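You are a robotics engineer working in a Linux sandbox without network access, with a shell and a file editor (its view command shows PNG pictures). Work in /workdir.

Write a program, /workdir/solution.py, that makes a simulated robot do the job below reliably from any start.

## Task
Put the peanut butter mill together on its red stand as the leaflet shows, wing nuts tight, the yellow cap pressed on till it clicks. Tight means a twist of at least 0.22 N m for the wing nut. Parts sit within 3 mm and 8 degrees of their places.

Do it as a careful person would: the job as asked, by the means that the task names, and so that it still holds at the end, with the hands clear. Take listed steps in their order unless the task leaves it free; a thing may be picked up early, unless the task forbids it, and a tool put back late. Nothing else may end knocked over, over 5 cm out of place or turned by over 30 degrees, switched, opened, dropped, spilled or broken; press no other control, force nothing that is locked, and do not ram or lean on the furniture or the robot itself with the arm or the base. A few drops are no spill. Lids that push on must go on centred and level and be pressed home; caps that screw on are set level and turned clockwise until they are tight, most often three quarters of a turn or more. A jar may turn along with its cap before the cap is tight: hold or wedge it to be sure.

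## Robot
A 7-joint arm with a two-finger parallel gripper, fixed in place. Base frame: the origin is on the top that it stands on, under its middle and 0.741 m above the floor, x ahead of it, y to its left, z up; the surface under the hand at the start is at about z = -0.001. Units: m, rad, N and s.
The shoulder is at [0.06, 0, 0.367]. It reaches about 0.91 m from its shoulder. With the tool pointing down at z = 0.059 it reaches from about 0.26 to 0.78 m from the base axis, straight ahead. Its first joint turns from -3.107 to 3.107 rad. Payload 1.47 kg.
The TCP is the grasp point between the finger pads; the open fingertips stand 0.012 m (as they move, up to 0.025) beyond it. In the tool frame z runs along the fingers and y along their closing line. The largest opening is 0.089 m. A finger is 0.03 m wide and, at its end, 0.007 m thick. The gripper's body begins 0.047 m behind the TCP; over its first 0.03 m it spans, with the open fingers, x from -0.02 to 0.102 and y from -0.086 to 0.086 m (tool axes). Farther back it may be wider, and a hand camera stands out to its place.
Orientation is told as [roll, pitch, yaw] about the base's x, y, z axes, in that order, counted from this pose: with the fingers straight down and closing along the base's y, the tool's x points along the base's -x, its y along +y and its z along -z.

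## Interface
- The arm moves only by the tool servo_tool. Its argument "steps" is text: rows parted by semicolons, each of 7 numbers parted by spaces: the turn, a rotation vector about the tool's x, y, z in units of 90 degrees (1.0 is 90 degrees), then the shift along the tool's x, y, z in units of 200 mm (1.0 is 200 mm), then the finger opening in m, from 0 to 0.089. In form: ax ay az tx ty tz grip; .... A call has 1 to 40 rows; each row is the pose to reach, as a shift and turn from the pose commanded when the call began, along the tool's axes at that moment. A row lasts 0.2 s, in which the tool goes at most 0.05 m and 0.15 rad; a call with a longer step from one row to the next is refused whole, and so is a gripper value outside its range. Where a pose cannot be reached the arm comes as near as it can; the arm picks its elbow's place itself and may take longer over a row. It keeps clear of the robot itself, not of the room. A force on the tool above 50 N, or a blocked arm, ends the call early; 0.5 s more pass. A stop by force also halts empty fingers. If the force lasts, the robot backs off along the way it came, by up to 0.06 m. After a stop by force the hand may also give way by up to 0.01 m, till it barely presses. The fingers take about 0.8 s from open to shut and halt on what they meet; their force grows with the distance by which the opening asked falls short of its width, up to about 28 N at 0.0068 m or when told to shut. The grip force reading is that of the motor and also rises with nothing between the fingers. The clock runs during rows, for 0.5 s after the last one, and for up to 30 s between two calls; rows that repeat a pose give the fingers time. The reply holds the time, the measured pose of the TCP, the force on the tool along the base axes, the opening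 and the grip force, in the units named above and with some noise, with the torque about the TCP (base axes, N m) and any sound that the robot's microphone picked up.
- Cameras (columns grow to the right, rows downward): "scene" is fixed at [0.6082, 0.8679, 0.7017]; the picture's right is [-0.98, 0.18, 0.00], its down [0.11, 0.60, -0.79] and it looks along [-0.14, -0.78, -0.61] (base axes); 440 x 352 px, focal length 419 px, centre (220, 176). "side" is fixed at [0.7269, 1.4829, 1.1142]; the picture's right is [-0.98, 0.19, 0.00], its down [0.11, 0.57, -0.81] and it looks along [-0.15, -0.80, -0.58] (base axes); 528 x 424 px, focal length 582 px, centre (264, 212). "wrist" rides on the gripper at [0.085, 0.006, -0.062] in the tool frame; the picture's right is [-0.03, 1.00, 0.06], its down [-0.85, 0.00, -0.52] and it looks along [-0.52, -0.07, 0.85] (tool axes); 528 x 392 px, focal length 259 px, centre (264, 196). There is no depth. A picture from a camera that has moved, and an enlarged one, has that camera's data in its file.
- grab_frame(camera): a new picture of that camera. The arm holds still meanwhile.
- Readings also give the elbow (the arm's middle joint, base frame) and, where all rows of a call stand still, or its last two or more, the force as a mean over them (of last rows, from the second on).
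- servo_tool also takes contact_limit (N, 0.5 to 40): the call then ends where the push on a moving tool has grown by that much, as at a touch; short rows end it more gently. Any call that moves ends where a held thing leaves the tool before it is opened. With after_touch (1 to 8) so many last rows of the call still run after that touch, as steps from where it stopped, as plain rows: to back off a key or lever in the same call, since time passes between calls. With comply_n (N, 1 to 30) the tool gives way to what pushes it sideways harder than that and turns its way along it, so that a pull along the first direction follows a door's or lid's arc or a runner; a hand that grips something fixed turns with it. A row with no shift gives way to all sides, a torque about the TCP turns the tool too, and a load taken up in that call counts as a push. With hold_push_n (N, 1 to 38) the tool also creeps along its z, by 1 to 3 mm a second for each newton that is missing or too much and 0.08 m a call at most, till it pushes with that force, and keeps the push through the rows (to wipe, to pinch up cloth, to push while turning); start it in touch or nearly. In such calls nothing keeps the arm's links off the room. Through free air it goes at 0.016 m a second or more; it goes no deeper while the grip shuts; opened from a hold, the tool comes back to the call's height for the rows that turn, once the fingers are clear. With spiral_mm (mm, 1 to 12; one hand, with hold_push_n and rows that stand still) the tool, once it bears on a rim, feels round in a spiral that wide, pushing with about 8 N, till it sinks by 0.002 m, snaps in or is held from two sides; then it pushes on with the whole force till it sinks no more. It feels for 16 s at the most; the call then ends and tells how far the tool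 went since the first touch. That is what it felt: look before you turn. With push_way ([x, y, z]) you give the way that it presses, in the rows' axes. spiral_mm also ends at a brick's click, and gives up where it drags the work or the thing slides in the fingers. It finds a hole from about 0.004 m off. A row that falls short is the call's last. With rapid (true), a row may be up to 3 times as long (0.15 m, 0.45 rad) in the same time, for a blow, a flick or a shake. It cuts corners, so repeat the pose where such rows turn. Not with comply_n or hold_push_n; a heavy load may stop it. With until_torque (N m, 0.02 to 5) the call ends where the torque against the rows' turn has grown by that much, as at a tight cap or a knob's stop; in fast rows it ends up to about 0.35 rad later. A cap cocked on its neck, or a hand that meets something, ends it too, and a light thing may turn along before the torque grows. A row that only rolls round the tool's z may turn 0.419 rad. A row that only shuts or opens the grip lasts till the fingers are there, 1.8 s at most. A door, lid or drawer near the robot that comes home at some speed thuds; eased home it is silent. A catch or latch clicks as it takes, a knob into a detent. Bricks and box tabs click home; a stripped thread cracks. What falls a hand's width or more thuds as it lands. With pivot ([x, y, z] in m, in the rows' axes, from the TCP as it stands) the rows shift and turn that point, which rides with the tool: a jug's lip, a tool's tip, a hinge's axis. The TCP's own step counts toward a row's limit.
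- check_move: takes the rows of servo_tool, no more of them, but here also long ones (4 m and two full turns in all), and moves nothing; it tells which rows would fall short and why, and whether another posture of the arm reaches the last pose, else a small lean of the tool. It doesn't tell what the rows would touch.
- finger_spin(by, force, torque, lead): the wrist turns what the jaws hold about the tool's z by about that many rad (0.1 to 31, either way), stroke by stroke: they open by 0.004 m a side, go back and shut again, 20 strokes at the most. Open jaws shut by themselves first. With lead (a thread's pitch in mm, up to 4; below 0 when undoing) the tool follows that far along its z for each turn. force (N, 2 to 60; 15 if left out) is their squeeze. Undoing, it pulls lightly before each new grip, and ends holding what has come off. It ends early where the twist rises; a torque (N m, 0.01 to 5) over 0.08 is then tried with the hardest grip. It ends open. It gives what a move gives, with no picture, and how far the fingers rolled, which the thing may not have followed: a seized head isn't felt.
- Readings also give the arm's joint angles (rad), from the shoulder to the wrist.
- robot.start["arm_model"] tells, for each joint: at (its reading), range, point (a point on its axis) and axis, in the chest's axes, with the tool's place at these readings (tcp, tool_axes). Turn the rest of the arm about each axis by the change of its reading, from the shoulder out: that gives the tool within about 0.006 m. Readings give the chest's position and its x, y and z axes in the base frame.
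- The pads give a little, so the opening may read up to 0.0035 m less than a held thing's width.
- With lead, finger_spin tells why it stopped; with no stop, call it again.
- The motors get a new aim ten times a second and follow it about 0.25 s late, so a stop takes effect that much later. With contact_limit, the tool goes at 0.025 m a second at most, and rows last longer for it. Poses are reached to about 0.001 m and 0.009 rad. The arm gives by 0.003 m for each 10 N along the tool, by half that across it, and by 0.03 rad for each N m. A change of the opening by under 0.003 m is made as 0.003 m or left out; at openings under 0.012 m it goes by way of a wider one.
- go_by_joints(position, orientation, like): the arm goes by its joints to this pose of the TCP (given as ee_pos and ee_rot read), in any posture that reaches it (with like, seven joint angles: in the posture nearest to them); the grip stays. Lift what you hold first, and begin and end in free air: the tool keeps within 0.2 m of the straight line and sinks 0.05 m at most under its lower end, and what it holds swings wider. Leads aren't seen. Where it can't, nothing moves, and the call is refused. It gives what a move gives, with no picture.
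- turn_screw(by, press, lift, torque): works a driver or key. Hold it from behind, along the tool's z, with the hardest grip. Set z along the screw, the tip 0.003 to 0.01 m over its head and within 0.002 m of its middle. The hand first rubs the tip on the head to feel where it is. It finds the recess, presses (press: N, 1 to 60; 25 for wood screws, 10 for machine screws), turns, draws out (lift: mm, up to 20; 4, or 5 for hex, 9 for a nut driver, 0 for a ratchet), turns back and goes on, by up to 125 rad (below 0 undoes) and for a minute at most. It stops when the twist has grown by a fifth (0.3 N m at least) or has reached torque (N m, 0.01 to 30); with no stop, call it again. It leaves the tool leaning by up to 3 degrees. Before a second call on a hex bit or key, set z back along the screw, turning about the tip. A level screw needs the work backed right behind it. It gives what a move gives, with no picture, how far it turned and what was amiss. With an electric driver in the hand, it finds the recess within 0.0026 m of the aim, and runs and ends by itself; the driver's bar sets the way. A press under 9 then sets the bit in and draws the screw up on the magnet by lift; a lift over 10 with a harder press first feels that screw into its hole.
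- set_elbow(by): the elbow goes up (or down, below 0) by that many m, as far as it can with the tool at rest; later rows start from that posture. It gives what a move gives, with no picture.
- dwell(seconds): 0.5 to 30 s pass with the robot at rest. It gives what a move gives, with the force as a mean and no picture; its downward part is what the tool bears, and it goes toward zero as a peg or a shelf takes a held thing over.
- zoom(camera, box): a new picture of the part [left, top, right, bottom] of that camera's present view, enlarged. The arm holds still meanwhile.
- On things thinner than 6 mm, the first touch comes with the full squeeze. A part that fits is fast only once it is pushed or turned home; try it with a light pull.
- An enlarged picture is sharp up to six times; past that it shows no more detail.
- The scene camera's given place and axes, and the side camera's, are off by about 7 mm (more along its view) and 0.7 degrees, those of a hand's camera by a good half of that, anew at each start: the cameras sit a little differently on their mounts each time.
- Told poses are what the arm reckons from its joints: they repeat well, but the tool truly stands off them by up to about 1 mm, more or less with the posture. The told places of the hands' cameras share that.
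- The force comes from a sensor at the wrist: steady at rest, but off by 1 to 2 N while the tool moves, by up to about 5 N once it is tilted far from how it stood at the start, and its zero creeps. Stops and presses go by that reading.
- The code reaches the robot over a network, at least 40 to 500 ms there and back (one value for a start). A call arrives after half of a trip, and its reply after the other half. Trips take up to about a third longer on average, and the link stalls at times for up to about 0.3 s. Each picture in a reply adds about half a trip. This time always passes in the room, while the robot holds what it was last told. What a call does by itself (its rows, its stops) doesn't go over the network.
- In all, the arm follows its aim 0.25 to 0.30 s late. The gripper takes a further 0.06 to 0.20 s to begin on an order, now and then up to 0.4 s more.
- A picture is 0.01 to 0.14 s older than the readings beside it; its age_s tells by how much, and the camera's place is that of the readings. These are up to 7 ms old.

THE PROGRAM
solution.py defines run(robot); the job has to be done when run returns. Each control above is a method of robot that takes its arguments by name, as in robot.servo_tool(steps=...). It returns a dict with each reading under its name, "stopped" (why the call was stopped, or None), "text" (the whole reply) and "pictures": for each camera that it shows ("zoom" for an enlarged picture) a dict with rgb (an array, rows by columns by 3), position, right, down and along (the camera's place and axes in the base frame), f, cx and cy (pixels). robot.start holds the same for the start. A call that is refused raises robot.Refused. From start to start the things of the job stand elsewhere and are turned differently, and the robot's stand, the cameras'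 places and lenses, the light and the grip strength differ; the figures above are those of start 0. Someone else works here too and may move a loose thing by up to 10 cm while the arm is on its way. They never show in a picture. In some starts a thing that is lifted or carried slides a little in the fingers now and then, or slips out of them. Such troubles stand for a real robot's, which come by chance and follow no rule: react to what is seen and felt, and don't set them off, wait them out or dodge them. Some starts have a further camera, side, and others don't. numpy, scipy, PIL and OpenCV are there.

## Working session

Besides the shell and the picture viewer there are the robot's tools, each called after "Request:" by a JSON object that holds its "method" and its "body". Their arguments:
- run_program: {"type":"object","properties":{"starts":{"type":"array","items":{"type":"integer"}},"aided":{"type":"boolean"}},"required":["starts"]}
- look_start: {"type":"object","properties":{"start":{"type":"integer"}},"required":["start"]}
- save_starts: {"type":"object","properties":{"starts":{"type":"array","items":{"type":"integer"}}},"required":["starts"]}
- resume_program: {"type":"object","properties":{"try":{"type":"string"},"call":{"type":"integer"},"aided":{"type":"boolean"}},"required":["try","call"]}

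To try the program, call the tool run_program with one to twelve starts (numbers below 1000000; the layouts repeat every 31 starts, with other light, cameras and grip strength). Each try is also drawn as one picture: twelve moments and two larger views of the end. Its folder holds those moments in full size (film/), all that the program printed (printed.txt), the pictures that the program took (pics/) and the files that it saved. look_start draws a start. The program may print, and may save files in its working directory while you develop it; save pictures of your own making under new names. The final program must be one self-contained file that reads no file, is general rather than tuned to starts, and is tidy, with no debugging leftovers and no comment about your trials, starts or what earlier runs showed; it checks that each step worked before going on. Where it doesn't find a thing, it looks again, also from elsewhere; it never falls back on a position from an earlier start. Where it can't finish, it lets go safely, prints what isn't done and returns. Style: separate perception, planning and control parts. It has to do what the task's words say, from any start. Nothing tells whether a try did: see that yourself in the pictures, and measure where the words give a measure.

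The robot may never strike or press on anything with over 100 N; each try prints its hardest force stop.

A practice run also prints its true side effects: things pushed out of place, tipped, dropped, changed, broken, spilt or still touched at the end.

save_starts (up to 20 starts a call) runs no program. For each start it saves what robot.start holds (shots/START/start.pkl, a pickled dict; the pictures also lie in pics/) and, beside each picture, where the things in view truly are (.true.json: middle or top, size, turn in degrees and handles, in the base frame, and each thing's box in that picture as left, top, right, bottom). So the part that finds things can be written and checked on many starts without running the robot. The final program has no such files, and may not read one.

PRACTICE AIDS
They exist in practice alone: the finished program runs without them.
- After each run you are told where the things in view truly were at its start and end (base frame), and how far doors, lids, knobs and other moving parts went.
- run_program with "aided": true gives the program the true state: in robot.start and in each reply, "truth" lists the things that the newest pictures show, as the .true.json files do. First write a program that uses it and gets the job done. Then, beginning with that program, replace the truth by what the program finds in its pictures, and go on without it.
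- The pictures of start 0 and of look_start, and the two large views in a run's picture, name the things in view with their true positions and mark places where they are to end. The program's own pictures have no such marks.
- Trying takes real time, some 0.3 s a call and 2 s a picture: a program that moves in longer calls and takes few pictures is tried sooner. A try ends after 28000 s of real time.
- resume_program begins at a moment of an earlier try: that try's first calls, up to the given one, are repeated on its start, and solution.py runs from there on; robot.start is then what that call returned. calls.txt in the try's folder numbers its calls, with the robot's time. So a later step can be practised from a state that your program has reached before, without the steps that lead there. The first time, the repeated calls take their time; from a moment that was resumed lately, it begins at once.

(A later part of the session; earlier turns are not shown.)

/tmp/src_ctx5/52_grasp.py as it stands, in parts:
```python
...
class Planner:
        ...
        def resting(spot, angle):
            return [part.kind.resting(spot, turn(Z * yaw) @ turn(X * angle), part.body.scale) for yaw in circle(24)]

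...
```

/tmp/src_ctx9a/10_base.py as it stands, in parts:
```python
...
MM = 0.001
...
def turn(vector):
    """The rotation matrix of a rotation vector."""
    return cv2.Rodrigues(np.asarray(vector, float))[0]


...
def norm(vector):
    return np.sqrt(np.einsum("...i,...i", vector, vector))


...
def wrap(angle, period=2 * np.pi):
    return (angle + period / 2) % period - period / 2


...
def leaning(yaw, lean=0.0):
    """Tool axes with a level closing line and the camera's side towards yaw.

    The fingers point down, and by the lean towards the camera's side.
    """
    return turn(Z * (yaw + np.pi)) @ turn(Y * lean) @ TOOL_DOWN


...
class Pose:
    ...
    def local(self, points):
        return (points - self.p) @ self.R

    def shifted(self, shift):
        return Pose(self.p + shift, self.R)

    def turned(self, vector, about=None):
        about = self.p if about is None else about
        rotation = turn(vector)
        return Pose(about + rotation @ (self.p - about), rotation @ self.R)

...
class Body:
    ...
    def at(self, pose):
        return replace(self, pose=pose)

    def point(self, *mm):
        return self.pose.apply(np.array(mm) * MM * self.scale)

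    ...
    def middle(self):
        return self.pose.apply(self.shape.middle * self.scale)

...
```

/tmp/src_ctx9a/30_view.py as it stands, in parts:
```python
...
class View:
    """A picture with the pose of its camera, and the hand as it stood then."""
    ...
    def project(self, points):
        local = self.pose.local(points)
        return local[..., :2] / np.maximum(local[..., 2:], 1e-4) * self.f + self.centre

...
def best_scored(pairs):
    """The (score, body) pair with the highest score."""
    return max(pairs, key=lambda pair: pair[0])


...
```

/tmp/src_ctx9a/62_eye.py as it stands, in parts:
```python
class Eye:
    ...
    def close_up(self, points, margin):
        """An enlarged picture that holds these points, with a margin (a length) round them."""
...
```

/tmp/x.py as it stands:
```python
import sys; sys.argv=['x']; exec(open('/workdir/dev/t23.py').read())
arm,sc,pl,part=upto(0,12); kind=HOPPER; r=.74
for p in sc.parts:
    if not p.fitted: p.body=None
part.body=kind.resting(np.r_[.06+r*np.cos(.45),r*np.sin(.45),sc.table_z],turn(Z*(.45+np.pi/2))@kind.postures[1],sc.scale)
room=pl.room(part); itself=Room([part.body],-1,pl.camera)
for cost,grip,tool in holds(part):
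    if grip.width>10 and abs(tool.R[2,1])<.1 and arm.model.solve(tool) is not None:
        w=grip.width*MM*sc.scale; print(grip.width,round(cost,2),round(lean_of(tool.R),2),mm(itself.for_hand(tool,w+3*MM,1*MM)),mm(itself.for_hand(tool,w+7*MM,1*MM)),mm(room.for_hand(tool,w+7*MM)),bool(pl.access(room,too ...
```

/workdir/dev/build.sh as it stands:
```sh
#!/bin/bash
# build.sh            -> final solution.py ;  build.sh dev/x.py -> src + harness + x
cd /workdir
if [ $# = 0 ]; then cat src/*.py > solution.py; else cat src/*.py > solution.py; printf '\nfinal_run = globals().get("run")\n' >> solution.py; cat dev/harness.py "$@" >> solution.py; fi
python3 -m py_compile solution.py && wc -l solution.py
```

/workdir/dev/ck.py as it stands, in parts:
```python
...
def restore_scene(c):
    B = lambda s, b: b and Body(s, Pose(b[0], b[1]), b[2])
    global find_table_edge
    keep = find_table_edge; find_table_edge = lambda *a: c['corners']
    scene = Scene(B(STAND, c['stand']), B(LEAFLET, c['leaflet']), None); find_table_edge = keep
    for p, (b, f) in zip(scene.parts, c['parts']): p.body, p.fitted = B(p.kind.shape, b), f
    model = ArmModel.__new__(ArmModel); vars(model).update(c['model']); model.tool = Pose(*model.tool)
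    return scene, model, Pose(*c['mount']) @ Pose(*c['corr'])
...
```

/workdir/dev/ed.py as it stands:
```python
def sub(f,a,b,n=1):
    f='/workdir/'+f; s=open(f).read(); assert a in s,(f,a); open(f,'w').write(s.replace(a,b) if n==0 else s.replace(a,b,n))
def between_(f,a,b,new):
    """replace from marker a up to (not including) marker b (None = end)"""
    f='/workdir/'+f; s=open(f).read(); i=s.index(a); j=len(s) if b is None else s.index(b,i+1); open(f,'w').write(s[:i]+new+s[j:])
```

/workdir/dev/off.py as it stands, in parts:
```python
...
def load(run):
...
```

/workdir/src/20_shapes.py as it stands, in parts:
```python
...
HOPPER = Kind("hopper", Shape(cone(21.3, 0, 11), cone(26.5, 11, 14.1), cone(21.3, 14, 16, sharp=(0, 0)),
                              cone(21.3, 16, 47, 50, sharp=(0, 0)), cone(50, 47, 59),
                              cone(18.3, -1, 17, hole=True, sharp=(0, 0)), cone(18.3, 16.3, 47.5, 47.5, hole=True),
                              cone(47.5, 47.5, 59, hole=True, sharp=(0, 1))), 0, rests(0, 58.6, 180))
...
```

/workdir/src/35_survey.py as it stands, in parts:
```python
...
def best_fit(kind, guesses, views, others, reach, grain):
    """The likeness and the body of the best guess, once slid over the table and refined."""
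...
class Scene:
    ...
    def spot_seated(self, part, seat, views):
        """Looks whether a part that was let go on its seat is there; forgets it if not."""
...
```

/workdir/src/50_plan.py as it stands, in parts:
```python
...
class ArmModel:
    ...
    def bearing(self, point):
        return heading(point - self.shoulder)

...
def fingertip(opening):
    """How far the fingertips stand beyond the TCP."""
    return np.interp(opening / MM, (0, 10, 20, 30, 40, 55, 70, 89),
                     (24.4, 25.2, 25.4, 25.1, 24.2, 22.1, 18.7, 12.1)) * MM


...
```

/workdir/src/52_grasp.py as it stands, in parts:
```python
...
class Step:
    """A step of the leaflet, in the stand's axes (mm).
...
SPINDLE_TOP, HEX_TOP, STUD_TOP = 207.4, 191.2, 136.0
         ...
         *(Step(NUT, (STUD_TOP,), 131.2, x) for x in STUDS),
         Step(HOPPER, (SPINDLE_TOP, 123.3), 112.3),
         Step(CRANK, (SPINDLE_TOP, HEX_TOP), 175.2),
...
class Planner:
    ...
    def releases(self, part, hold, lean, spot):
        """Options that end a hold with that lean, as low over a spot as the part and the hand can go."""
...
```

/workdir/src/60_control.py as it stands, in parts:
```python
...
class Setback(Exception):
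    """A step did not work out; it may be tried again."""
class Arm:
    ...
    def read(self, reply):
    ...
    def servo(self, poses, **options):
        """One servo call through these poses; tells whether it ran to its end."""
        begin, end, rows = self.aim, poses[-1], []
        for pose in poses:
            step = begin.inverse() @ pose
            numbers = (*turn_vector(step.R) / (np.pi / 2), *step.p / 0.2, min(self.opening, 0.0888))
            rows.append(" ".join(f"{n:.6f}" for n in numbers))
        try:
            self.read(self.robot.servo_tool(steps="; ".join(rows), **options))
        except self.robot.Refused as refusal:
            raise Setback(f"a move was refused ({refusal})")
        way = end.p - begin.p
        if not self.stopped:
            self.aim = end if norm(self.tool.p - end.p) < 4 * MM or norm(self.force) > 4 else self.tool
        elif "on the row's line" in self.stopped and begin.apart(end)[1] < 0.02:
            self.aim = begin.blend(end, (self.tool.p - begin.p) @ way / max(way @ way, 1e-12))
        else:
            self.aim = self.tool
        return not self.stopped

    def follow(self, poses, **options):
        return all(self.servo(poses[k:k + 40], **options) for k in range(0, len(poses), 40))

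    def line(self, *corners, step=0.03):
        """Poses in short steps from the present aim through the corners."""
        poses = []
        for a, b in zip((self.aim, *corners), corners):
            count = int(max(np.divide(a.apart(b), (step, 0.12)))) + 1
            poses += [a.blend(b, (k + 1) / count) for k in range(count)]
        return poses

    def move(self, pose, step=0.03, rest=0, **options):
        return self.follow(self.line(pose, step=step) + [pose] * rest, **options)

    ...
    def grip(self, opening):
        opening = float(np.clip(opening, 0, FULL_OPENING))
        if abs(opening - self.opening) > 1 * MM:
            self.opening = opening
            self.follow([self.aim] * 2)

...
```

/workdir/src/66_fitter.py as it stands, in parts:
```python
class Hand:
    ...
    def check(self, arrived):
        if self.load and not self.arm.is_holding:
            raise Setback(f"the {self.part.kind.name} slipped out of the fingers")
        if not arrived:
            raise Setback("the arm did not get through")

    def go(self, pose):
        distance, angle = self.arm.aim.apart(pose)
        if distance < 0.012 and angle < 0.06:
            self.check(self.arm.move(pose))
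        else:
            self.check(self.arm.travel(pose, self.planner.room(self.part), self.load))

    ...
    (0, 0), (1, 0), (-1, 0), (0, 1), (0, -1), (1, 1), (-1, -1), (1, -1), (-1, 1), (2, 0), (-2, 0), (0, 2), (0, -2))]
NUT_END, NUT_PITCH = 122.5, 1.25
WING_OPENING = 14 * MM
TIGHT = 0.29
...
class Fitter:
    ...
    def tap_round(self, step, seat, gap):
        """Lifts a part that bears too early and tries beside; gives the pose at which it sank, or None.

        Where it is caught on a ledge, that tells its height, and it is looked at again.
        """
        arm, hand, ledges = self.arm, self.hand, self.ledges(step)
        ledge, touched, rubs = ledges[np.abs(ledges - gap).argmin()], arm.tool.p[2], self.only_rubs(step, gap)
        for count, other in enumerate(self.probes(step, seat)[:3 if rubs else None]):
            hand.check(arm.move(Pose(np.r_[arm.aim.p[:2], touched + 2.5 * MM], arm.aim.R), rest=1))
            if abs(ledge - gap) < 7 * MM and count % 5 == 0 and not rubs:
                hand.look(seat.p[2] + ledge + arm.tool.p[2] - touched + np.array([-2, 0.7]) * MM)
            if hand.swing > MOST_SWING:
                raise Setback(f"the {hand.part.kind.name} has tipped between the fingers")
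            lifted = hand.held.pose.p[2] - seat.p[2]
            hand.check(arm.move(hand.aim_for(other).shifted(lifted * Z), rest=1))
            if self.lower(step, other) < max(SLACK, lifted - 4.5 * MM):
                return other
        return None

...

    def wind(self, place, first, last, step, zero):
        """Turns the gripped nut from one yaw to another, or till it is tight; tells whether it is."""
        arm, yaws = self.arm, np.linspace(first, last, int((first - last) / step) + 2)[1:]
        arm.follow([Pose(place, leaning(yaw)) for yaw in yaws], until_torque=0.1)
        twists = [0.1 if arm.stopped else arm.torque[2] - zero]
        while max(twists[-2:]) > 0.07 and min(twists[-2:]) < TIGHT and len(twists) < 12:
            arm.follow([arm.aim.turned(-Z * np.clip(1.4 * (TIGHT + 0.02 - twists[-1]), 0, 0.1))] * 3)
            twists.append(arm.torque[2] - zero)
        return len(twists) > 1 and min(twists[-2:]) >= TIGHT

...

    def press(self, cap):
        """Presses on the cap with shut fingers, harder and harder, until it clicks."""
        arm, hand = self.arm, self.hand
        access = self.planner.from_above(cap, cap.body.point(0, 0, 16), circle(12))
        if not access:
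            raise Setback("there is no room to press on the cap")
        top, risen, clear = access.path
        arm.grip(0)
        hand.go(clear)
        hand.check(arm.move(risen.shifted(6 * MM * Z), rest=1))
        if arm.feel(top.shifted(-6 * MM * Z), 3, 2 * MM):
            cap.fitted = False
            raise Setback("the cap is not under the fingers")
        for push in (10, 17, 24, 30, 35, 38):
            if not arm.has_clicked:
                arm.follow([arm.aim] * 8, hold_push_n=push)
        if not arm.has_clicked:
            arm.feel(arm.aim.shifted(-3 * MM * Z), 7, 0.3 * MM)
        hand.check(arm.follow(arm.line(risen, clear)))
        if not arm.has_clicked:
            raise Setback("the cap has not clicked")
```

```bash
cd /workdir && cat > /tmp/e.py <<'EOF'
exec(open('/workdir/dev/ed.py').read())
sub('src/60_control.py','norm(self.tool.p - end.p) < 4 * MM or','norm(self.tool.p - end.p) < 8 * MM or')
sub('src/52_grasp.py','Step(HOPPER, (SPINDLE_TOP, 123.3), 112.3)','Step(HOPPER, (SPINDLE_TOP, 150, 123.3), 112.3)')
sub('src/66_fitter.py','abs(ledge - gap) < 7 * MM and count','abs(ledge - gap) < 0.01 and count')
between_('src/66_fitter.py','    def wind(','    def press(','''    def wind(self, angle, step, zero):
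        """Turns the gripped nut clockwise by an angle, or till it is tight; tells whether it is."""
        arm, angles = self.arm, np.linspace(0, angle, int(angle / step) + 2)[1:]
        arm.follow([arm.aim.turned(-Z * part) for part in angles], until_torque=0.1)
        twists = [0.1 if arm.stopped else arm.torque[2] - zero]
        while max(twists[-2:]) > 0.07 and min(twists[-2:]) < TIGHT and len(twists) < 12:
            arm.follow([arm.aim.turned(-Z * np.clip(1.4 * (TIGHT + 0.02 - twists[-1]), 0, 0.1))] * 3)
            twists.append(arm.torque[2] - zero)
        return len(twists) > 1 and min(twists[-2:]) >= TIGHT

    def stroke(self, angle, step, zero):
        """Shuts on the wings, winds and opens; tells whether the nut is tight, and how it drew the hand to its axis."""
        arm, free = self.arm, self.arm.tool.p
        try:
            arm.grip(0)
            if not 2 * MM < arm.width < 6 * MM:
                raise Setback("the wing nut's wings are not between the fingers")
            gripped = arm.tool.p
            return self.wind(angle, step, zero), (gripped + arm.tool.p) / 2 - free
        finally:
            arm.grip(WING_OPENING)

    def tighten(self, nut):
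        """Screws a wing nut down by half turns until it is tight."""
        arm, hand, stand = self.arm, self.hand, self.scene.stand
        last = arm.model.bearing(nut.body.pose.p) - np.pi / 2
        lowest = stand.point(0, 0, NUT_END)[2]

        def on_wings(yaw):
            tips = max(nut.body.point(0, 0, 13)[2], stand.point(0, 0, STUD_TOP + 1.5)[2])
            return Pose(np.r_[nut.body.pose.p[:2], tips + fingertip(4 * MM)], leaning(yaw))

        arm.grip(WING_OPENING)
        now = last + (nut.body.pose.yaw - last) % np.pi
        hand.go(on_wings(now).shifted(0.07 * Z))
        self.scene.spot_seated(nut, nut.body, [self.eye.close_up(nut.body.skin, 0.01)])
        if not nut.fitted:
            raise Setback("the wing nut is not on its stud")
        yaw, zeros = last + (nut.body.pose.yaw - last) % np.pi, []
        for _ in range(24):
            back = [on_wings(a).shifted(0.013 * Z) for a in np.linspace(now, yaw, int(abs(yaw - now) / 0.38) + 2)]
            hand.check(arm.follow(arm.line(back[0]) + back[1:] + [back[-1]] + [on_wings(yaw)] * 2, contact_limit=6))
            zeros.append(arm.torque[2])
            step = 0.26 if nut.body.pose.p[2] > lowest + 2 * MM else 0.1
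            tight, drag = self.stroke(yaw - last, step, np.mean(zeros[-6:]))
            sunk = min(NUT_PITCH * stand.scale * (yaw - last) / (2 * np.pi), nut.body.pose.p[2] - lowest)
            nut.body = nut.body.at(Pose(nut.body.pose.p + np.r_[drag[:2], -sunk], turn(Z * arm.tool.yaw)))
            if tight:
                hand.check(arm.move(arm.aim.shifted(0.09 * Z)))
                return
            now, yaw = last + 1 + wrap(arm.aim.yaw - last - 1), last + np.pi
        raise Setback("the wing nut does not get tight")

''')
sub('src/66_fitter.py','NUT_END, NUT_PITCH = 122.5, 1.25\n','NUT_END = 122.5\nNUT_PITCH = 1.25 * MM\n')
EOF
python3 /tmp/e.py; dev/build.sh; for f in runs/02[0-9]* runs/030* runs/032* runs/034*; do grep -H "slipped" $f/printed.txt 2>/dev/null | sed 's/printed.txt:.*Setback: the//; s/slipped.*//' ; done | tr '\n' ';'
```

```text
2400 solution.py
runs/025_start53/ black spacer ;runs/025_start53/ hopper ;runs/025_start79/ wing nut ;runs/028_start62/ brass bush ;runs/028_start62/ hopper ;runs/028_start66/ black spacer ;runs/028_start66/ blue spring ;runs/030_start68/ brass bush ;runs/030_start68/ black spacer ;runs/030_start68/ crank ;runs/030_start69/ yellow cap ;runs/032_start76/ hopper ;runs/032_start77/ brass bush ;runs/032_start77/ brass bush ;runs/032_start77/ feed worm ;runs/032_start80/ crank ;runs/032_start81/ wing nut ;runs/034_start86/ wing nut ;runs/034_start88/ crank ;
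```

```bash
cd /workdir && for f in runs/025* runs/028* runs/030* runs/032* runs/034*; do grep -B2 "slipped" $f/out.txt 2>/dev/null | grep -v '^--' | sed 's/ F .* w / w /; s/PRINT Setback: the//; s/slipped.*/\n/; s/  */ /g; s/stopped in//; s/: the held thing left the tool/ LEFT/' | cut -c1-70 | tr -d '\n' ; echo; done | grep . | sed 's/\(spacer\|hopper\|nut\|bush\|spring\|crank\|cap\|worm\) /\1\n/g' | grep '[a-z]'
```

```text
 [190] servo t288 [502.4 348.8 93.9] w 17.2 19.4  [191] go_by t290 [528.5 260.5 188.5] w 0.0 16.2 heard: thud | stopped black spacer
 [577] servo t1015 [821.9 237.6 72. ] w 2.7 17.3  [578] servo t1016 [822.6 238.2 124.3] w 0.0 16.5  row 5 LEFT; the com hopper
 [259] servo t471 [595.1 358.3 90.2] w 36.5 23.2  [260] go_by t473 [604.8 303.2 147.2] w 0.0 12.5 stopped LEFT; the com wing nut
 [65] go_by t86 [488.4 36.2 187.8] w 30.1 27.9  [66] servo t87 [488.4 36.5 126.9] w 0.0 20.0  row 4 LEFT; the command brass bush
 [539] servo t986 [861.8 124.5 75.8] w 2.9 25.2  [540] servo t988 [860.8 124.3 143.5] w 0.0 22.6  row 5 LEFT; the comm hopper
 [159] servo t244 [401.1 382.3 26.1] w 16.4 27.7  [160] servo t246 [400.9 382.2 95.7] w 0.0 20.4  row 5 LEFT; the comma black spacer
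 [292] go_by t463 [440.5 449.6 330.4] w 14.8 27.9  [293] go_by t466 [476.4 273.4 283.7] w 0.0 23.0 heard: thud | stopped blue spring
 [63] servo t83 [504. -72.8 41.5] w 31.7 28.0  [64] servo t85 [504.7 -72.9 110.9] w 0.0 19.5  row 5 LEFT; the comman brass bush
 [181] servo t272 [249.9 2.4 25.6] w 17.7 28.2  [182] servo t274 [272.3 87.3 53. ] w 0.0 22.7  row 8 LEFT; the comman black spacer
 [514] servo t952 [ 427.8 -183.4 20.4] w 14.0 27.8  [515] servo t953 [ 427.8 -182.6 89.7] w 0.0 23.2  row 5 LEFT; the com crank
 [490] servo t867 [ -13.7 -229. 23.4] w 22.3 24.3  [491] servo t869 [ -14.6 -229.1 93.4] w 0.0 19.2  row 5 LEFT; the com yellow cap
 [448] servo t862 [736.8 208.4 65.7] w 4.6 26.4  [449] servo t864 [736.9 208.5 135.5] w 0.0 22.2  row 6 LEFT; the comm hopper
 [63] servo t96 [717. 139.5 42.6] w 29.2 27.9  [64] servo t98 [717.5 139.5 112.6] w 0.0 20.7  row 5 LEFT; the comman brass bush
 [110] servo t176 [354. 384.2 23.4] w 30.4 27.4  [111] servo t178 [354.1 383.8 73.9] w 0.0 21.6  row 5 LEFT; the comma brass bush
 [223] servo t380 [641.5 385.5 60.8] w 20.0 27.8  [224] servo t382 [640.8 385.8 130.6] w 0.0 22.1  row 6 LEFT; the comm feed worm
 [449] servo t911 [458.1 -87.6 26.4] w 13.6 28.0  [450] servo t912 [457.4 -88.5 97.5] w 0.0 22.7  row 5 LEFT; the comma crank
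 [354] go_by t582 [508.4 112.2 134. ] w 35.6 27.2  [355] go_by t583 [518.9 114.9 105.5] w 0.0 22.2 stopped LEFT; the com wing nut
 [389] servo t698 [529.9 4.2 26. ] w 35.7 28.6  [390] servo t701 [528.5 5.7 96.3] w 0.0 18.6  row 6 LEFT; the command wing nut
 [500] servo t1016 [ 477.7 -178.5 98. ] w 13.7 27.6  [501] go_by t1017 [522.4 -33.1 187.3] w 0.0 23.0 stopped LEFT; the co crank
```

```bash
cd /workdir && awk 'length>120{print FILENAME":"FNR": "$0}' src/*.py; python3 -m pyflakes solution.py 2>&1 | head; python3 - <<'EOF'
import re,ast,collections
s=open('/workdir/solution.py').read(); t=ast.parse(s); words=collections.Counter(re.findall(r'\w+',s))
for n in ast.walk(t):
    names=[n.name] if isinstance(n,(ast.FunctionDef,ast.ClassDef)) else [n.id] if isinstance(n,ast.Name) and isinstance(n.ctx,ast.Store) else [n.attr] if isinstance(n,ast.Attribute) and isinstance(n.ctx,ast.Store) else [a.asname or a.name for a in n.names] if isinstance(n,(ast.Import,ast.ImportFrom)) else []
    for x in names:
        if words[x]<2: print('unused',x,n.lineno)
for f in ast.walk(t):
    if isinstance(f,ast.FunctionDef):
        loads={n.id for n in ast.walk(f) if isinstance(n,ast.Name) and isinstance(n.ctx,ast.Load)}
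        st={n.id for n in ast.walk(f) if isinstance(n,ast.Name) and isinstance(n.ctx,ast.Store)}|{a.arg for a in f.args.args}
        if st-loads-{'_','self'}: print(f.name,f.lineno,st-loads-{'_','self'})
EOF
sed -n 1,60p src/30_view.py
```

```text
src/35_survey.py:241:         return best_scored(best_fit(kind, [replace(guess, shape=shape) for guess in guesses], views, others, reach, grain)
src/52_grasp.py:355:             for end in sorted((end for *_, end in self.releases(part, (0, plan.grip, tool), lean, spot)), key=self.strain):
src/66_fitter.py:121:             part.body = part.kind.resting(np.r_[plan.goal.middle[:2], self.scene.table_z], plan.goal.pose.R, plan.goal.scale)
python3.13: No module named pyflakes
unused run 2394
unused __matmul__ 86
unused __post_init__ 134
tipping 1661 {'ways'}
# =============================================================================
# Perception: pictures, and fitting shapes to their edges
# =============================================================================

TONES = np.log(np.arange(256, dtype=np.float32) + 40)


class View:
    """A picture with the pose of its camera, and the hand as it stood then."""

    def __init__(self, picture, correction=Pose(), hand=None):
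        axes = np.column_stack([picture[k] for k in ("right", "down", "along")])
        self.told = Pose(np.array(picture["position"], float), turn(turn_vector(axes)))
        self.pose = self.told @ correction
        self.rgb = np.ascontiguousarray(picture["rgb"])
        self.f = float(picture["f"])
        self.centre = np.array([picture["cx"], picture["cy"]]) - 0.5
        self.size = np.array(self.rgb.shape[1::-1])
        self.hand = hand

    def project(self, points):
        local = self.pose.local(points)
        return local[..., :2] / np.maximum(local[..., 2:], 1e-4) * self.f + self.centre

    def rays(self, pixels):
        flat = (np.asarray(pixels, float) - self.centre) / self.f
        return np.concatenate([flat, np.ones_like(flat[..., :1])], -1) @ self.pose.R.T

    def on_level(self, pixels, z):
        rays = self.rays(pixels)
        return self.pose.p + rays * (z - self.pose.p[2]) / np.minimum(rays[..., 2:], -1e-3)

    def shows(self, pixels, margin=2):
        return ((pixels >= margin) & (pixels <= self.size - 1 - margin)).all(-1)

    def open_pixels(self, bodies=()):
        """A mask of the pixels that the hand and these bodies leave free."""
        mask = np.ones(self.size[::-1], np.uint8)
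        for body in (self.hand, *bodies):
            for piece in body.shape.pieces:
                points = body.pose.apply(piece.skin * body.scale)
                points = points[self.pose.local(points)[:, 2] > 0.015]
                if len(points):
                    hull = cv2.convexHull(self.project(points).astype(np.int32))
                    cv2.fillConvexPoly(mask, hull, 0)
                    cv2.polylines(mask, [hull], True, 0, int(5 * MM / self.pixel_size(points.mean(0))) + 2)
        return mask

    def pixel_size(self, point):
        return max(self.pose.local(point)[2], 0.02) / self.f

    @lru_cache(maxsize=16)
    def smooth(self, sigma):
        """The blurred picture, with its dark tones spread out."""
        return cv2.GaussianBlur(cv2.LUT(self.rgb, TONES), (0, 0), sigma)

    @lru_cache(maxsize=28)
    def grain(self, sigma):
        """Per pixel the doubled angle of its edge, as a vector up to 1 long for a clear edge."""
        gx, gy = (cv2.Sobel(self.smooth(sigma), cv2.CV_32F, *d, scale=0.125) for d in ((1, 0), (0, 1)))
```

```bash
cd /workdir && cat > /tmp/e.py <<'EOF'
exec(open('/workdir/dev/ed.py').read())
sub('src/35_survey.py','''        return best_scored(best_fit(kind, [replace(guess, shape=shape) for guess in guesses], views, others, reach, grain)
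                           for shape in looks or [kind.shape])
''','''        sets = [[replace(guess, shape=shape) for guess in guesses] for shape in looks or [kind.shape]]
        return best_scored(best_fit(kind, alike, views, others, reach, grain) for alike in sets)
''')
sub('src/52_grasp.py','''            for end in sorted((end for *_, end in self.releases(part, (0, plan.grip, tool), lean, spot)), key=self.strain):
''','''            ends = [end for *_, end in self.releases(part, (0, plan.grip, tool), lean, spot)]
            for end in sorted(ends, key=self.strain):
''')
sub('src/66_fitter.py','''            part.body = part.kind.resting(np.r_[plan.goal.middle[:2], self.scene.table_z], plan.goal.pose.R, plan.goal.scale)
''','''            spot = np.r_[plan.goal.middle[:2], self.scene.table_z]
            part.body = part.kind.resting(spot, plan.goal.pose.R, plan.goal.scale)
''')
EOF
python3 /tmp/e.py; dev/build.sh; cat runs/03*/out.txt | grep -o "heard: [a-z, ]*" | sort | uniq -c
cat > dev/t40.py <<'EOF'
LIB3=1; exec(open('/workdir/dev/t37.py').read())
ims=[]
for d in sorted(glob.glob('runs/034*')+glob.glob('runs/032*')):
    c=pickle.load(open(f'{d}/ck_0.pkl','rb')); sc,model,mount=restore_scene(c); L=sc.fixed[1]
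    C=np.array([L.point(-210,53,265.5),L.point(210,53,265.5),L.point(210,-95,0),L.point(-210,-95,0)])
    f=open(f'{d}/rec.pkl','rb'); best=(0,None)
    for k in range(50):
        name,kw,r=pickle.load(f)
        for cam,p in (r.get('pictures') or {}).items():
            if cam not in('wrist','zoom'): continue
            p['rgb']=cv2.imdecode(p['rgb'],1); v=View(p,Pose(*c['corr'])); px=v.project(C)
            if (v.pose.local(C)[:,2]<.05).any(): continue
            H=cv2.getPerspectiveTransform(np.float32(px),np.float32([[0,0],[420,0],[420,300],[0,300]])); im=cv2.warpPerspective(v.rgb[...,::-1],H,(420,300),flags=cv2.INTER_CUBIC)
            s=(im.sum(2)>0).mean()**4*cv2.contourArea(np.float32(px))
            if s>best[0]: best=(s,im)
    ims.append(best[1])
cv2.imwrite('v/a.png',np.vstack([np.hstack(ims[i:i+4]) for i in range(0,12,4)]))
EOF
python3 dev/t40.py
```

```text
2402 solution.py
     20 heard: snap
      4 heard: thud
      2 heard: thud 
```

View /workdir/v/a.png

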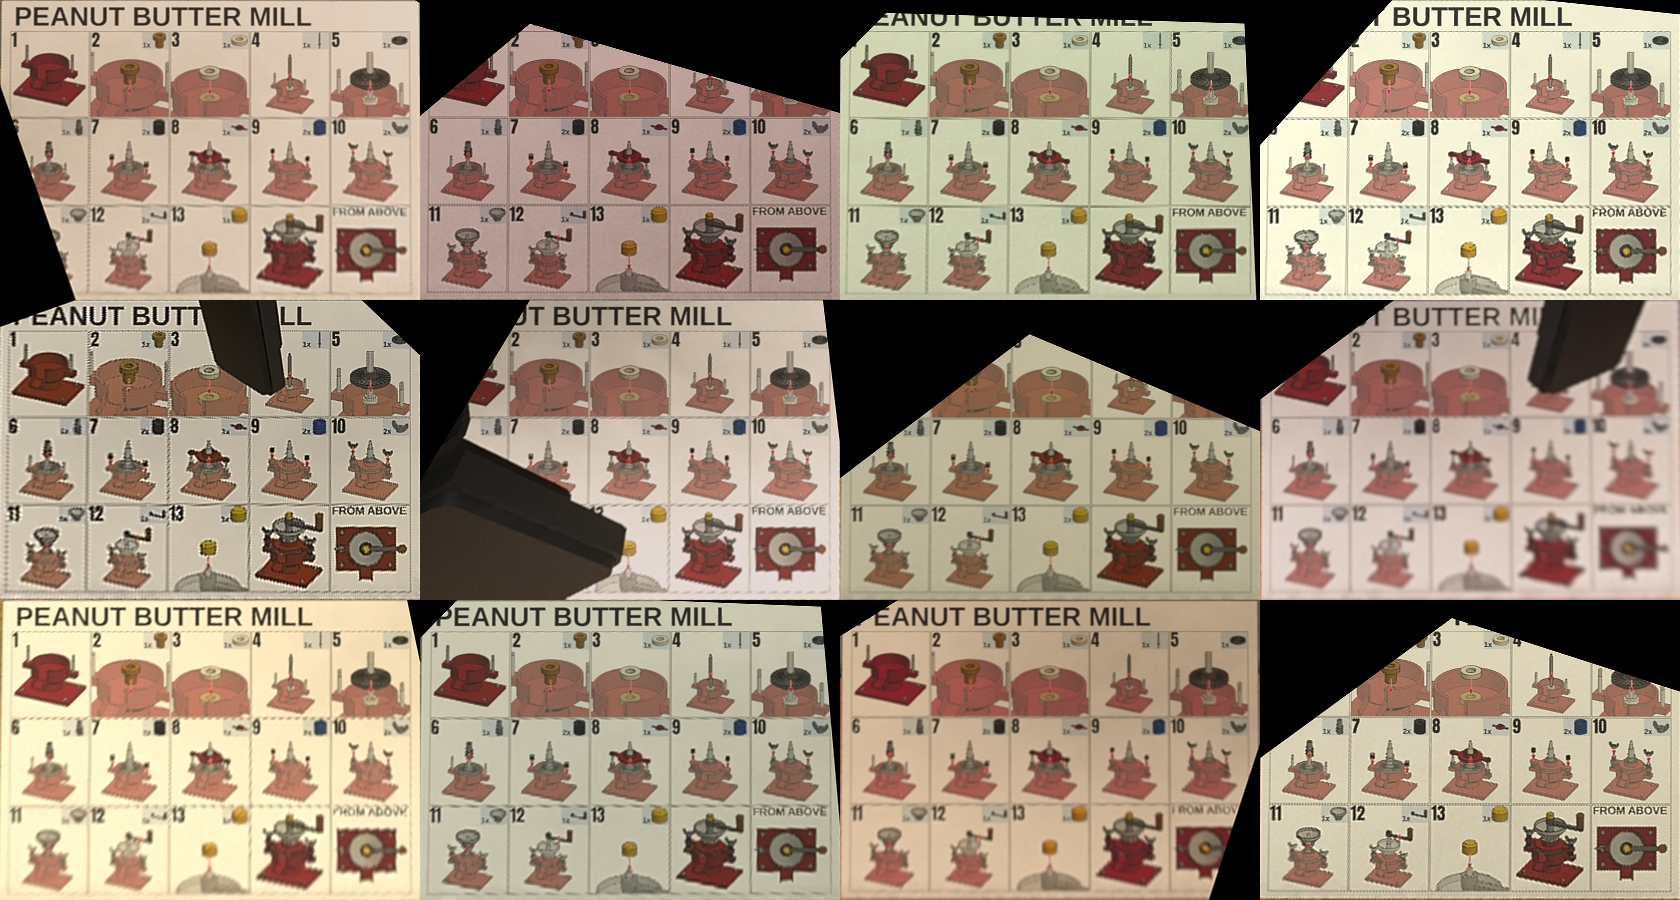

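```bash
cd /workdir && dev/build.sh dev/ck.py dev/e13.py; df -h /workdir | tail -1; du -sh runs
```

```text
2541 solution.py
/dev/vda        252G  7.8G   74G  10% /
6.2G	runs
```

Request:
{"method": "run_program", "body": {"starts": [108,113,114,115,116,118], "aided": true}}

```text
start 108: the program ran to its end; ended at 997 s after 524 calls; force stops 0; side effects: none; picture: runs/035_start108/film.png
truly, at the start (base frame, m): brass bush middle [0.717, 0.14, 0.01], turned -109.0 degrees; white thrust ring middle [0.58, 0.345, -0.001], turned -122.0 degrees; mill spindle middle [0.659, 0.067, 0.076], turned -162.0 degrees; toothed grinding plate middle [0.309, 0.178, 0.005], turned -123.0 degrees; feed worm middle [0.641, 0.386, 0.026], turned -115.0 degrees; red upper plate middle [0.331, -0.265, 0.007], turned 90.0 degrees; black spacer middle [0.597, -0.08, 0.003], turned -50.0 degrees; blue spring middle [0.374, -0.042, 0.002], turned 114.0 degrees; black spacer middle [0.279, -0.093, 0.003], turned -158.0 degrees; blue spring middle [0.35, 0.091, 0.002], turned -138.0 degrees; steel hopper middle [0.819, 0.236, 0.023], turned 96.0 degrees; mill crank middle [0.492, -0.128, 0.023], turned -42.0 degrees; wing nut middle [0.473, 0.243, 0.003], turned 168.0 degrees; wing nut middle [0.43, 0.22, 0.003], turned 20.0 degrees; yellow end cap middle [0.378, -0.143, 0.002], turned 50.0 degrees; leaflet middle [0.763, -0.128, 0.127], turned -131.0 degrees
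truly, at the end (base frame, m): brass bush middle [0.467, 0.059, 0.052], turned -111.0 degrees; white thrust ring middle [0.467, 0.059, 0.07], turned 177.0 degrees; mill spindle middle [0.467, 0.059, 0.116], turned -134.0 degrees; toothed grinding plate middle [0.468, 0.059, 0.089], turned -14.0 degrees; feed worm middle [0.467, 0.059, 0.131], turned -134.0 degrees; red upper plate middle [0.467, 0.06, 0.101], turned -135.0 degrees; black spacer middle [0.516, 0.108, 0.08], turned 96.0 degrees; blue spring middle [0.516, 0.108, 0.105], turned -153.0 degrees; steel hopper middle [0.467, 0.06, 0.131], turned 41.0 degrees; mill crank middle [0.432, 0.022, 0.188], turned -134.0 degrees; wing nut middle [0.418, 0.011, 0.124], turned 10.0 degrees; wing nut middle [0.516, 0.108, 0.124], turned 45.0 degrees; yellow end cap middle [0.467, 0.059, 0.191], turned 95.0 degrees; spindle block middle [0.659, 0.066, 0.014], turned -134.0 degrees
[162] Setback: the black spacer is not between the fingers.
[164] Setback: the black spacer is not where it was.
[524] The mill is put together.
[524] calls 524 real 1122 cpu 64 sim 997.2

start 113: the program ran to its end; ended at 1084 s after 582 calls; force stops 0; side effects: none; picture: runs/035_start113/film.png
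truly, at the start (base frame, m): brass bush middle [0.56, -0.273, 0.007], turned -79.0 degrees; white thrust ring middle [0.346, -0.092, -0.004], turned -14.0 degrees; mill spindle middle [0.664, -0.177, 0.073], turned -39.0 degrees; toothed grinding plate middle [0.833, -0.164, 0.002], turned -37.0 degrees; feed worm middle [0.621, -0.256, 0.023], turned 159.0 degrees; red upper plate middle [0.209, -0.272, 0.004], turned 168.0 degrees; black spacer middle [0.673, -0.311, 0.001], turned 13.0 degrees; blue spring middle [0.109, -0.313, 0.0], turned -17.0 degrees; black spacer middle [0.409, -0.03, 0.001], turned -85.0 degrees; blue spring middle [0.212, -0.124, 0.0], turned 156.0 degrees; steel hopper middle [0.698, -0.506, 0.02], turned 125.0 degrees; mill crank middle [0.206, -0.354, 0.02], turned -160.0 degrees; wing nut middle [0.373, -0.401, 0.0], turned -116.0 degrees; wing nut middle [0.518, -0.33, 0.0], turned -31.0 degrees; yellow end cap middle [0.403, -0.129, 0.0], turned 117.0 degrees; leaflet middle [0.407, -0.594, 0.117], turned -173.0 degrees
truly, at the end (base frame, m): brass bush middle [0.417, -0.23, 0.049], turned -83.0 degrees; white thrust ring middle [0.417, -0.23, 0.067], turned -42.0 degrees; mill spindle middle [0.417, -0.231, 0.113], turned -59.0 degrees; toothed grinding plate middle [0.417, -0.231, 0.086], turned -59.0 degrees; feed worm middle [0.416, -0.23, 0.127], turned -179.0 degrees; red upper plate middle [0.417, -0.23, 0.098], turned -178.0 degrees; black spacer middle [0.349, -0.232, 0.077], turned -120.0 degrees; black spacer middle [0.485, -0.228, 0.077], turned -98.0 degrees; steel hopper middle [0.416, -0.231, 0.128], turned 155.0 degrees; mill crank middle [0.365, -0.232, 0.184], turned -179.0 degrees; wing nut middle [0.486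, -0.228, 0.12], turned -16.0 degrees; wing nut middle [0.348, -0.233, 0.12], turned -97.0 degrees; yellow end cap middle [0.416, -0.231, 0.187], turned -15.0 degrees; spindle block middle [0.664, -0.177, 0.011], turned -176.0 degrees
[345] Setback: the wing nut is not between the fingers.
[347] Setback: the wing nut is not where it was.
[576] The mill is put together.
[576] calls 576 real 1260 cpu 76 sim 1083.6

start 114: the program ran to its end; ended at 1007 s after 577 calls; force stops 1, the hardest at 50 N; side effects: none; picture: runs/035_start114/film.png
truly, at the start (base frame, m): brass bush middle [0.358, 0.274, 0.011], turned -124.0 degrees; white thrust ring middle [0.614, -0.071, 0.0], turned 173.0 degrees; mill spindle middle [0.519, 0.222, 0.078], turned -149.0 degrees; toothed grinding plate middle [0.381, -0.042, 0.006], turned -176.0 degrees; feed worm middle [0.662, 0.282, 0.028], turned -123.0 degrees; red upper plate middle [0.353, 0.129, 0.008], turned 126.0 degrees; black spacer middle [0.316, -0.035, 0.005], turned 18.0 degrees; blue spring middle [0.285, 0.113, 0.004], turned 90.0 degrees; black spacer middle [0.382, -0.193, 0.005], turned -27.0 degrees; blue spring middle [0.445, -0.143, 0.004], turned 26.0 degrees; steel hopper middle [0.772, 0.369, 0.024], turned -103.0 degrees; mill crank middle [0.457, -0.221, 0.025], turned 46.0 degrees; wing nut middle [0.574, 0.332, 0.004], turned 118.0 degrees; wing nut middle [0.826, 0.141, 0.004], turned 0.0 degrees; yellow end cap middle [0.258, -0.229, 0.004], turned 37.0 degrees; leaflet middle [0.692, -0.256, 0.133], turned -134.0 degrees
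truly, at the end (base frame, m): brass bush middle [0.508, 0.058, 0.053], turned -148.0 degrees; white thrust ring middle [0.508, 0.058, 0.072], turned 171.0 degrees; mill spindle middle [0.508, 0.058, 0.118], turned -137.0 degrees; toothed grinding plate middle [0.508, 0.058, 0.091], turned -78.0 degrees; feed worm middle [0.507, 0.057, 0.132], turned -137.0 degrees; red upper plate middle [0.508, 0.059, 0.103], turned -136.0 degrees; black spacer middle [0.458, 0.011, 0.082], turned -90.0 degrees; black spacer middle [0.558, 0.107, 0.082], turned 32.0 degrees; blue spring middle [0.558, 0.106, 0.107], turned 54.0 degrees; steel hopper middle [0.508, 0.059, 0.133], turned -143.0 degrees; mill crank middle [0.47, 0.022, 0.19], turned -137.0 degrees; wing nut middle [0.558, 0.106, 0.125], turned -140.0 degrees; wing nut middle [0.458, 0.011, 0.125], turned 131.0 degrees; yellow end cap middle [0.507, 0.057, 0.193], turned 95.0 degrees; spindle block middle [0.519, 0.222, 0.016], turned -114.0 degrees
[64] Setback: the brass bush is not between the fingers.
[66] Setback: the brass bush is not where it was.
[156] Setback: the arm did not get through.
[573] The mill is put together.
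[573] calls 573 real 1172 cpu 77 sim 1006.8

start 115: the program ran to its end; ended at 949 s after 555 calls; force stops 0; side effects: none; picture: runs/035_start115/film.png
truly, at the start (base frame, m): brass bush middle [0.414, 0.195, 0.011], turned 132.0 degrees; white thrust ring middle [0.691, 0.126, 0.0], turned 58.0 degrees; mill spindle middle [0.713, 0.344, 0.079], turned 158.0 degrees; toothed grinding plate middle [0.642, 0.478, 0.006], turned 164.0 degrees; feed worm middle [0.847, 0.289, 0.028], turned 40.0 degrees; red upper plate middle [0.309, 0.242, 0.009], turned -131.0 degrees; black spacer middle [0.498, 0.345, 0.005], turned -48.0 degrees; blue spring middle [0.566, 0.299, 0.004], turned -16.0 degrees; black spacer middle [0.507, -0.029, 0.005], turned -84.0 degrees; blue spring middle [0.283, -0.134, 0.004], turned -138.0 degrees; steel hopper middle [0.833, 0.193, 0.025], turned -35.0 degrees; mill crank middle [0.663, 0.007, 0.025], turned 49.0 degrees; wing nut middle [0.441, -0.124, 0.005], turned 40.0 degrees; wing nut middle [0.349, -0.105, 0.005], turned 40.0 degrees; yellow end cap middle [0.639, 0.275, 0.004], turned 119.0 degrees; leaflet middle [0.74, -0.153, 0.125], turned -138.0 degrees
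truly, at the end (base frame, m): brass bush middle [0.531, 0.138, 0.054], turned 114.0 degrees; white thrust ring middle [0.531, 0.138, 0.073], turned 101.0 degrees; mill spindle middle [0.531, 0.137, 0.119], turned 164.0 degrees; toothed grinding plate middle [0.531, 0.138, 0.092], turned -136.0 degrees; feed worm middle [0.531, 0.137, 0.134], turned 105.0 degrees; red upper plate middle [0.531, 0.139, 0.104], turned -137.0 degrees; black spacer middle [0.481, 0.09, 0.083], turned 146.0 degrees; black spacer middle [0.583, 0.186, 0.083], turned -55.0 degrees; steel hopper middle [0.531, 0.14, 0.134], turned -60.0 degrees; mill crank middle [0.493, 0.101, 0.191], turned -136.0 degrees; wing nut middle [0.481, 0.091, 0.126], turned -145.0 degrees; wing nut middle [0.582, 0.186, 0.126], turned 120.0 degrees; yellow end cap middle [0.53, 0.137, 0.195], turned 103.0 degrees
[273] Setback: the wing nut slipped out of the fingers.
[551] The mill is put together.
[551] calls 551 real 1159 cpu 69 sim 949.0

start 116: the program ran to its end; ended at 1072 s after 536 calls; force stops 0; side effects: none; picture: runs/035_start116/film.png
truly, at the start (base frame, m): brass bush middle [0.221, 0.654, 0.011], turned -109.0 degrees; white thrust ring middle [0.429, 0.426, 0.0], turned 107.0 degrees; mill spindle middle [0.251, 0.464, 0.077], turned 155.0 degrees; toothed grinding plate middle [0.134, 0.269, 0.006], turned -97.0 degrees; feed worm middle [0.415, 0.299, 0.028], turned 58.0 degrees; red upper plate middle [0.333, 0.089, 0.009], turned -95.0 degrees; black spacer middle [0.179, 0.167, 0.005], turned -23.0 degrees; blue spring middle [0.461, 0.512, 0.004], turned -111.0 degrees; black spacer middle [0.482, 0.235, 0.005], turned -27.0 degrees; blue spring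 middle [0.335, 0.545, 0.004], turned 7.0 degrees; steel hopper middle [0.53, 0.605, 0.024], turned 14.0 degrees; mill crank middle [0.451, -0.007, 0.025], turned 92.0 degrees; wing nut middle [0.418, 0.238, 0.004], turned 124.0 degrees; wing nut middle [0.191, 0.336, 0.004], turned -60.0 degrees; yellow end cap middle [0.176, 0.117, 0.004], turned 133.0 degrees; spindle block middle [0.251, 0.464, 0.016], turned -98.0 degrees
truly, at the end (base frame, m): brass bush middle [0.305, 0.311, 0.053], turned -124.0 degrees; white thrust ring middle [0.305, 0.311, 0.071], turned 121.0 degrees; mill spindle middle [0.306, 0.311, 0.117], turned 149.0 degrees; toothed grinding plate middle [0.306, 0.311, 0.09], turned 149.0 degrees; feed worm middle [0.306, 0.311, 0.131], turned 89.0 degrees; red upper plate middle [0.305, 0.311, 0.102], turned 89.0 degrees; black spacer middle [0.304, 0.243, 0.081], turned -83.0 degrees; blue spring middle [0.308, 0.38, 0.106], turned -98.0 degrees; black spacer middle [0.308, 0.379, 0.081], turned -147.0 degrees; blue spring middle [0.304, 0.243, 0.106], turned -10.0 degrees; steel hopper middle [0.306, 0.311, 0.132], turned 5.0 degrees; mill crank middle [0.305, 0.26, 0.188], turned -91.0 degrees; wing nut middle [0.304, 0.242, 0.124], turned 59.0 degrees; wing nut middle [0.308, 0.379, 0.124], turned -89.0 degrees; yellow end cap middle [0.306, 0.31, 0.191], turned 43.0 degrees; spindle block middle [0.251, 0.464, 0.016], turned -98.0 degrees
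[498] Setback: the arm did not get through.
[536] The mill is put together.
[536] calls 536 real 1187 cpu 60 sim 1071.5

start 118: the program ran to its end; ended at 1071 s after 620 calls; force stops 0; side effects: none; picture: runs/035_start118/film.png
truly, at the start (base frame, m): brass bush middle [0.12, -0.219, 0.011], turned 4.0 degrees; white thrust ring middle [0.186, -0.478, 0.0], turned -164.0 degrees; mill spindle middle [0.233, -0.292, 0.075], turned -99.0 degrees; toothed grinding plate middle [0.339, -0.487, 0.006], turned 62.0 degrees; feed worm middle [0.343, -0.275, 0.027], turned 28.0 degrees; red upper plate middle [0.651, -0.058, 0.008], turned -83.0 degrees; black spacer middle [0.308, -0.156, 0.005], turned -157.0 degrees; blue spring middle [0.546, -0.341, 0.004], turned 171.0 degrees; black spacer middle [0.309, -0.376, 0.005], turned -112.0 degrees; blue spring middle [0.667, -0.315, 0.004], turned -99.0 degrees; steel hopper middle [0.345, -0.089, 0.024], turned -69.0 degrees; mill crank middle [0.512, -0.057, 0.024], turned 79.0 degrees; wing nut middle [0.794, -0.111, 0.004], turned 139.0 degrees; wing nut middle [0.386, -0.375, 0.004], turned 138.0 degrees; yellow end cap middle [0.717, -0.228, 0.004], turned -24.0 degrees; leaflet middle [0.449, 0.151, 0.138], turned 6.0 degrees
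truly, at the end (base frame, m): brass bush middle [0.493, -0.198, 0.052], turned -7.0 degrees; white thrust ring middle [0.493, -0.198, 0.07], turned -86.0 degrees; mill spindle middle [0.495, -0.198, 0.114], turned -56.0 degrees; toothed grinding plate middle [0.495, -0.198, 0.088], turned 124.0 degrees; feed worm middle [0.496, -0.198, 0.128], turned -116.0 degrees; red upper plate middle [0.494, -0.198, 0.099], turned -177.0 degrees; black spacer middle [0.56, -0.194, 0.079], turned 12.0 degrees; blue spring middle [0.427, -0.202, 0.103], turned 174.0 degrees; black spacer middle [0.427, -0.201, 0.079], turned -47.0 degrees; blue spring middle [0.56, -0.194, 0.103], turned -96.0 degrees; steel hopper middle [0.494, -0.198, 0.128], turned 84.0 degrees; mill crank middle [0.546, -0.194, 0.183], turned 4.0 degrees; wing nut middle [0.56, -0.194, 0.121], turned 82.0 degrees; wing nut middle [0.426, -0.201, 0.121], turned -177.0 degrees; yellow end cap middle [0.497, -0.198, 0.187], turned 70.0 degrees; leaflet middle [0.449, 0.151, 0.138], turned 6.0 degrees
[145] Setback: the feed worm slipped out of the fingers.
[223] Setback: the black spacer is not between the fingers.
[225] Setback: the black spacer is not where it was.
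[619] The mill is put together.
[619] calls 619 real 1271 cpu 77 sim 1071.0
```

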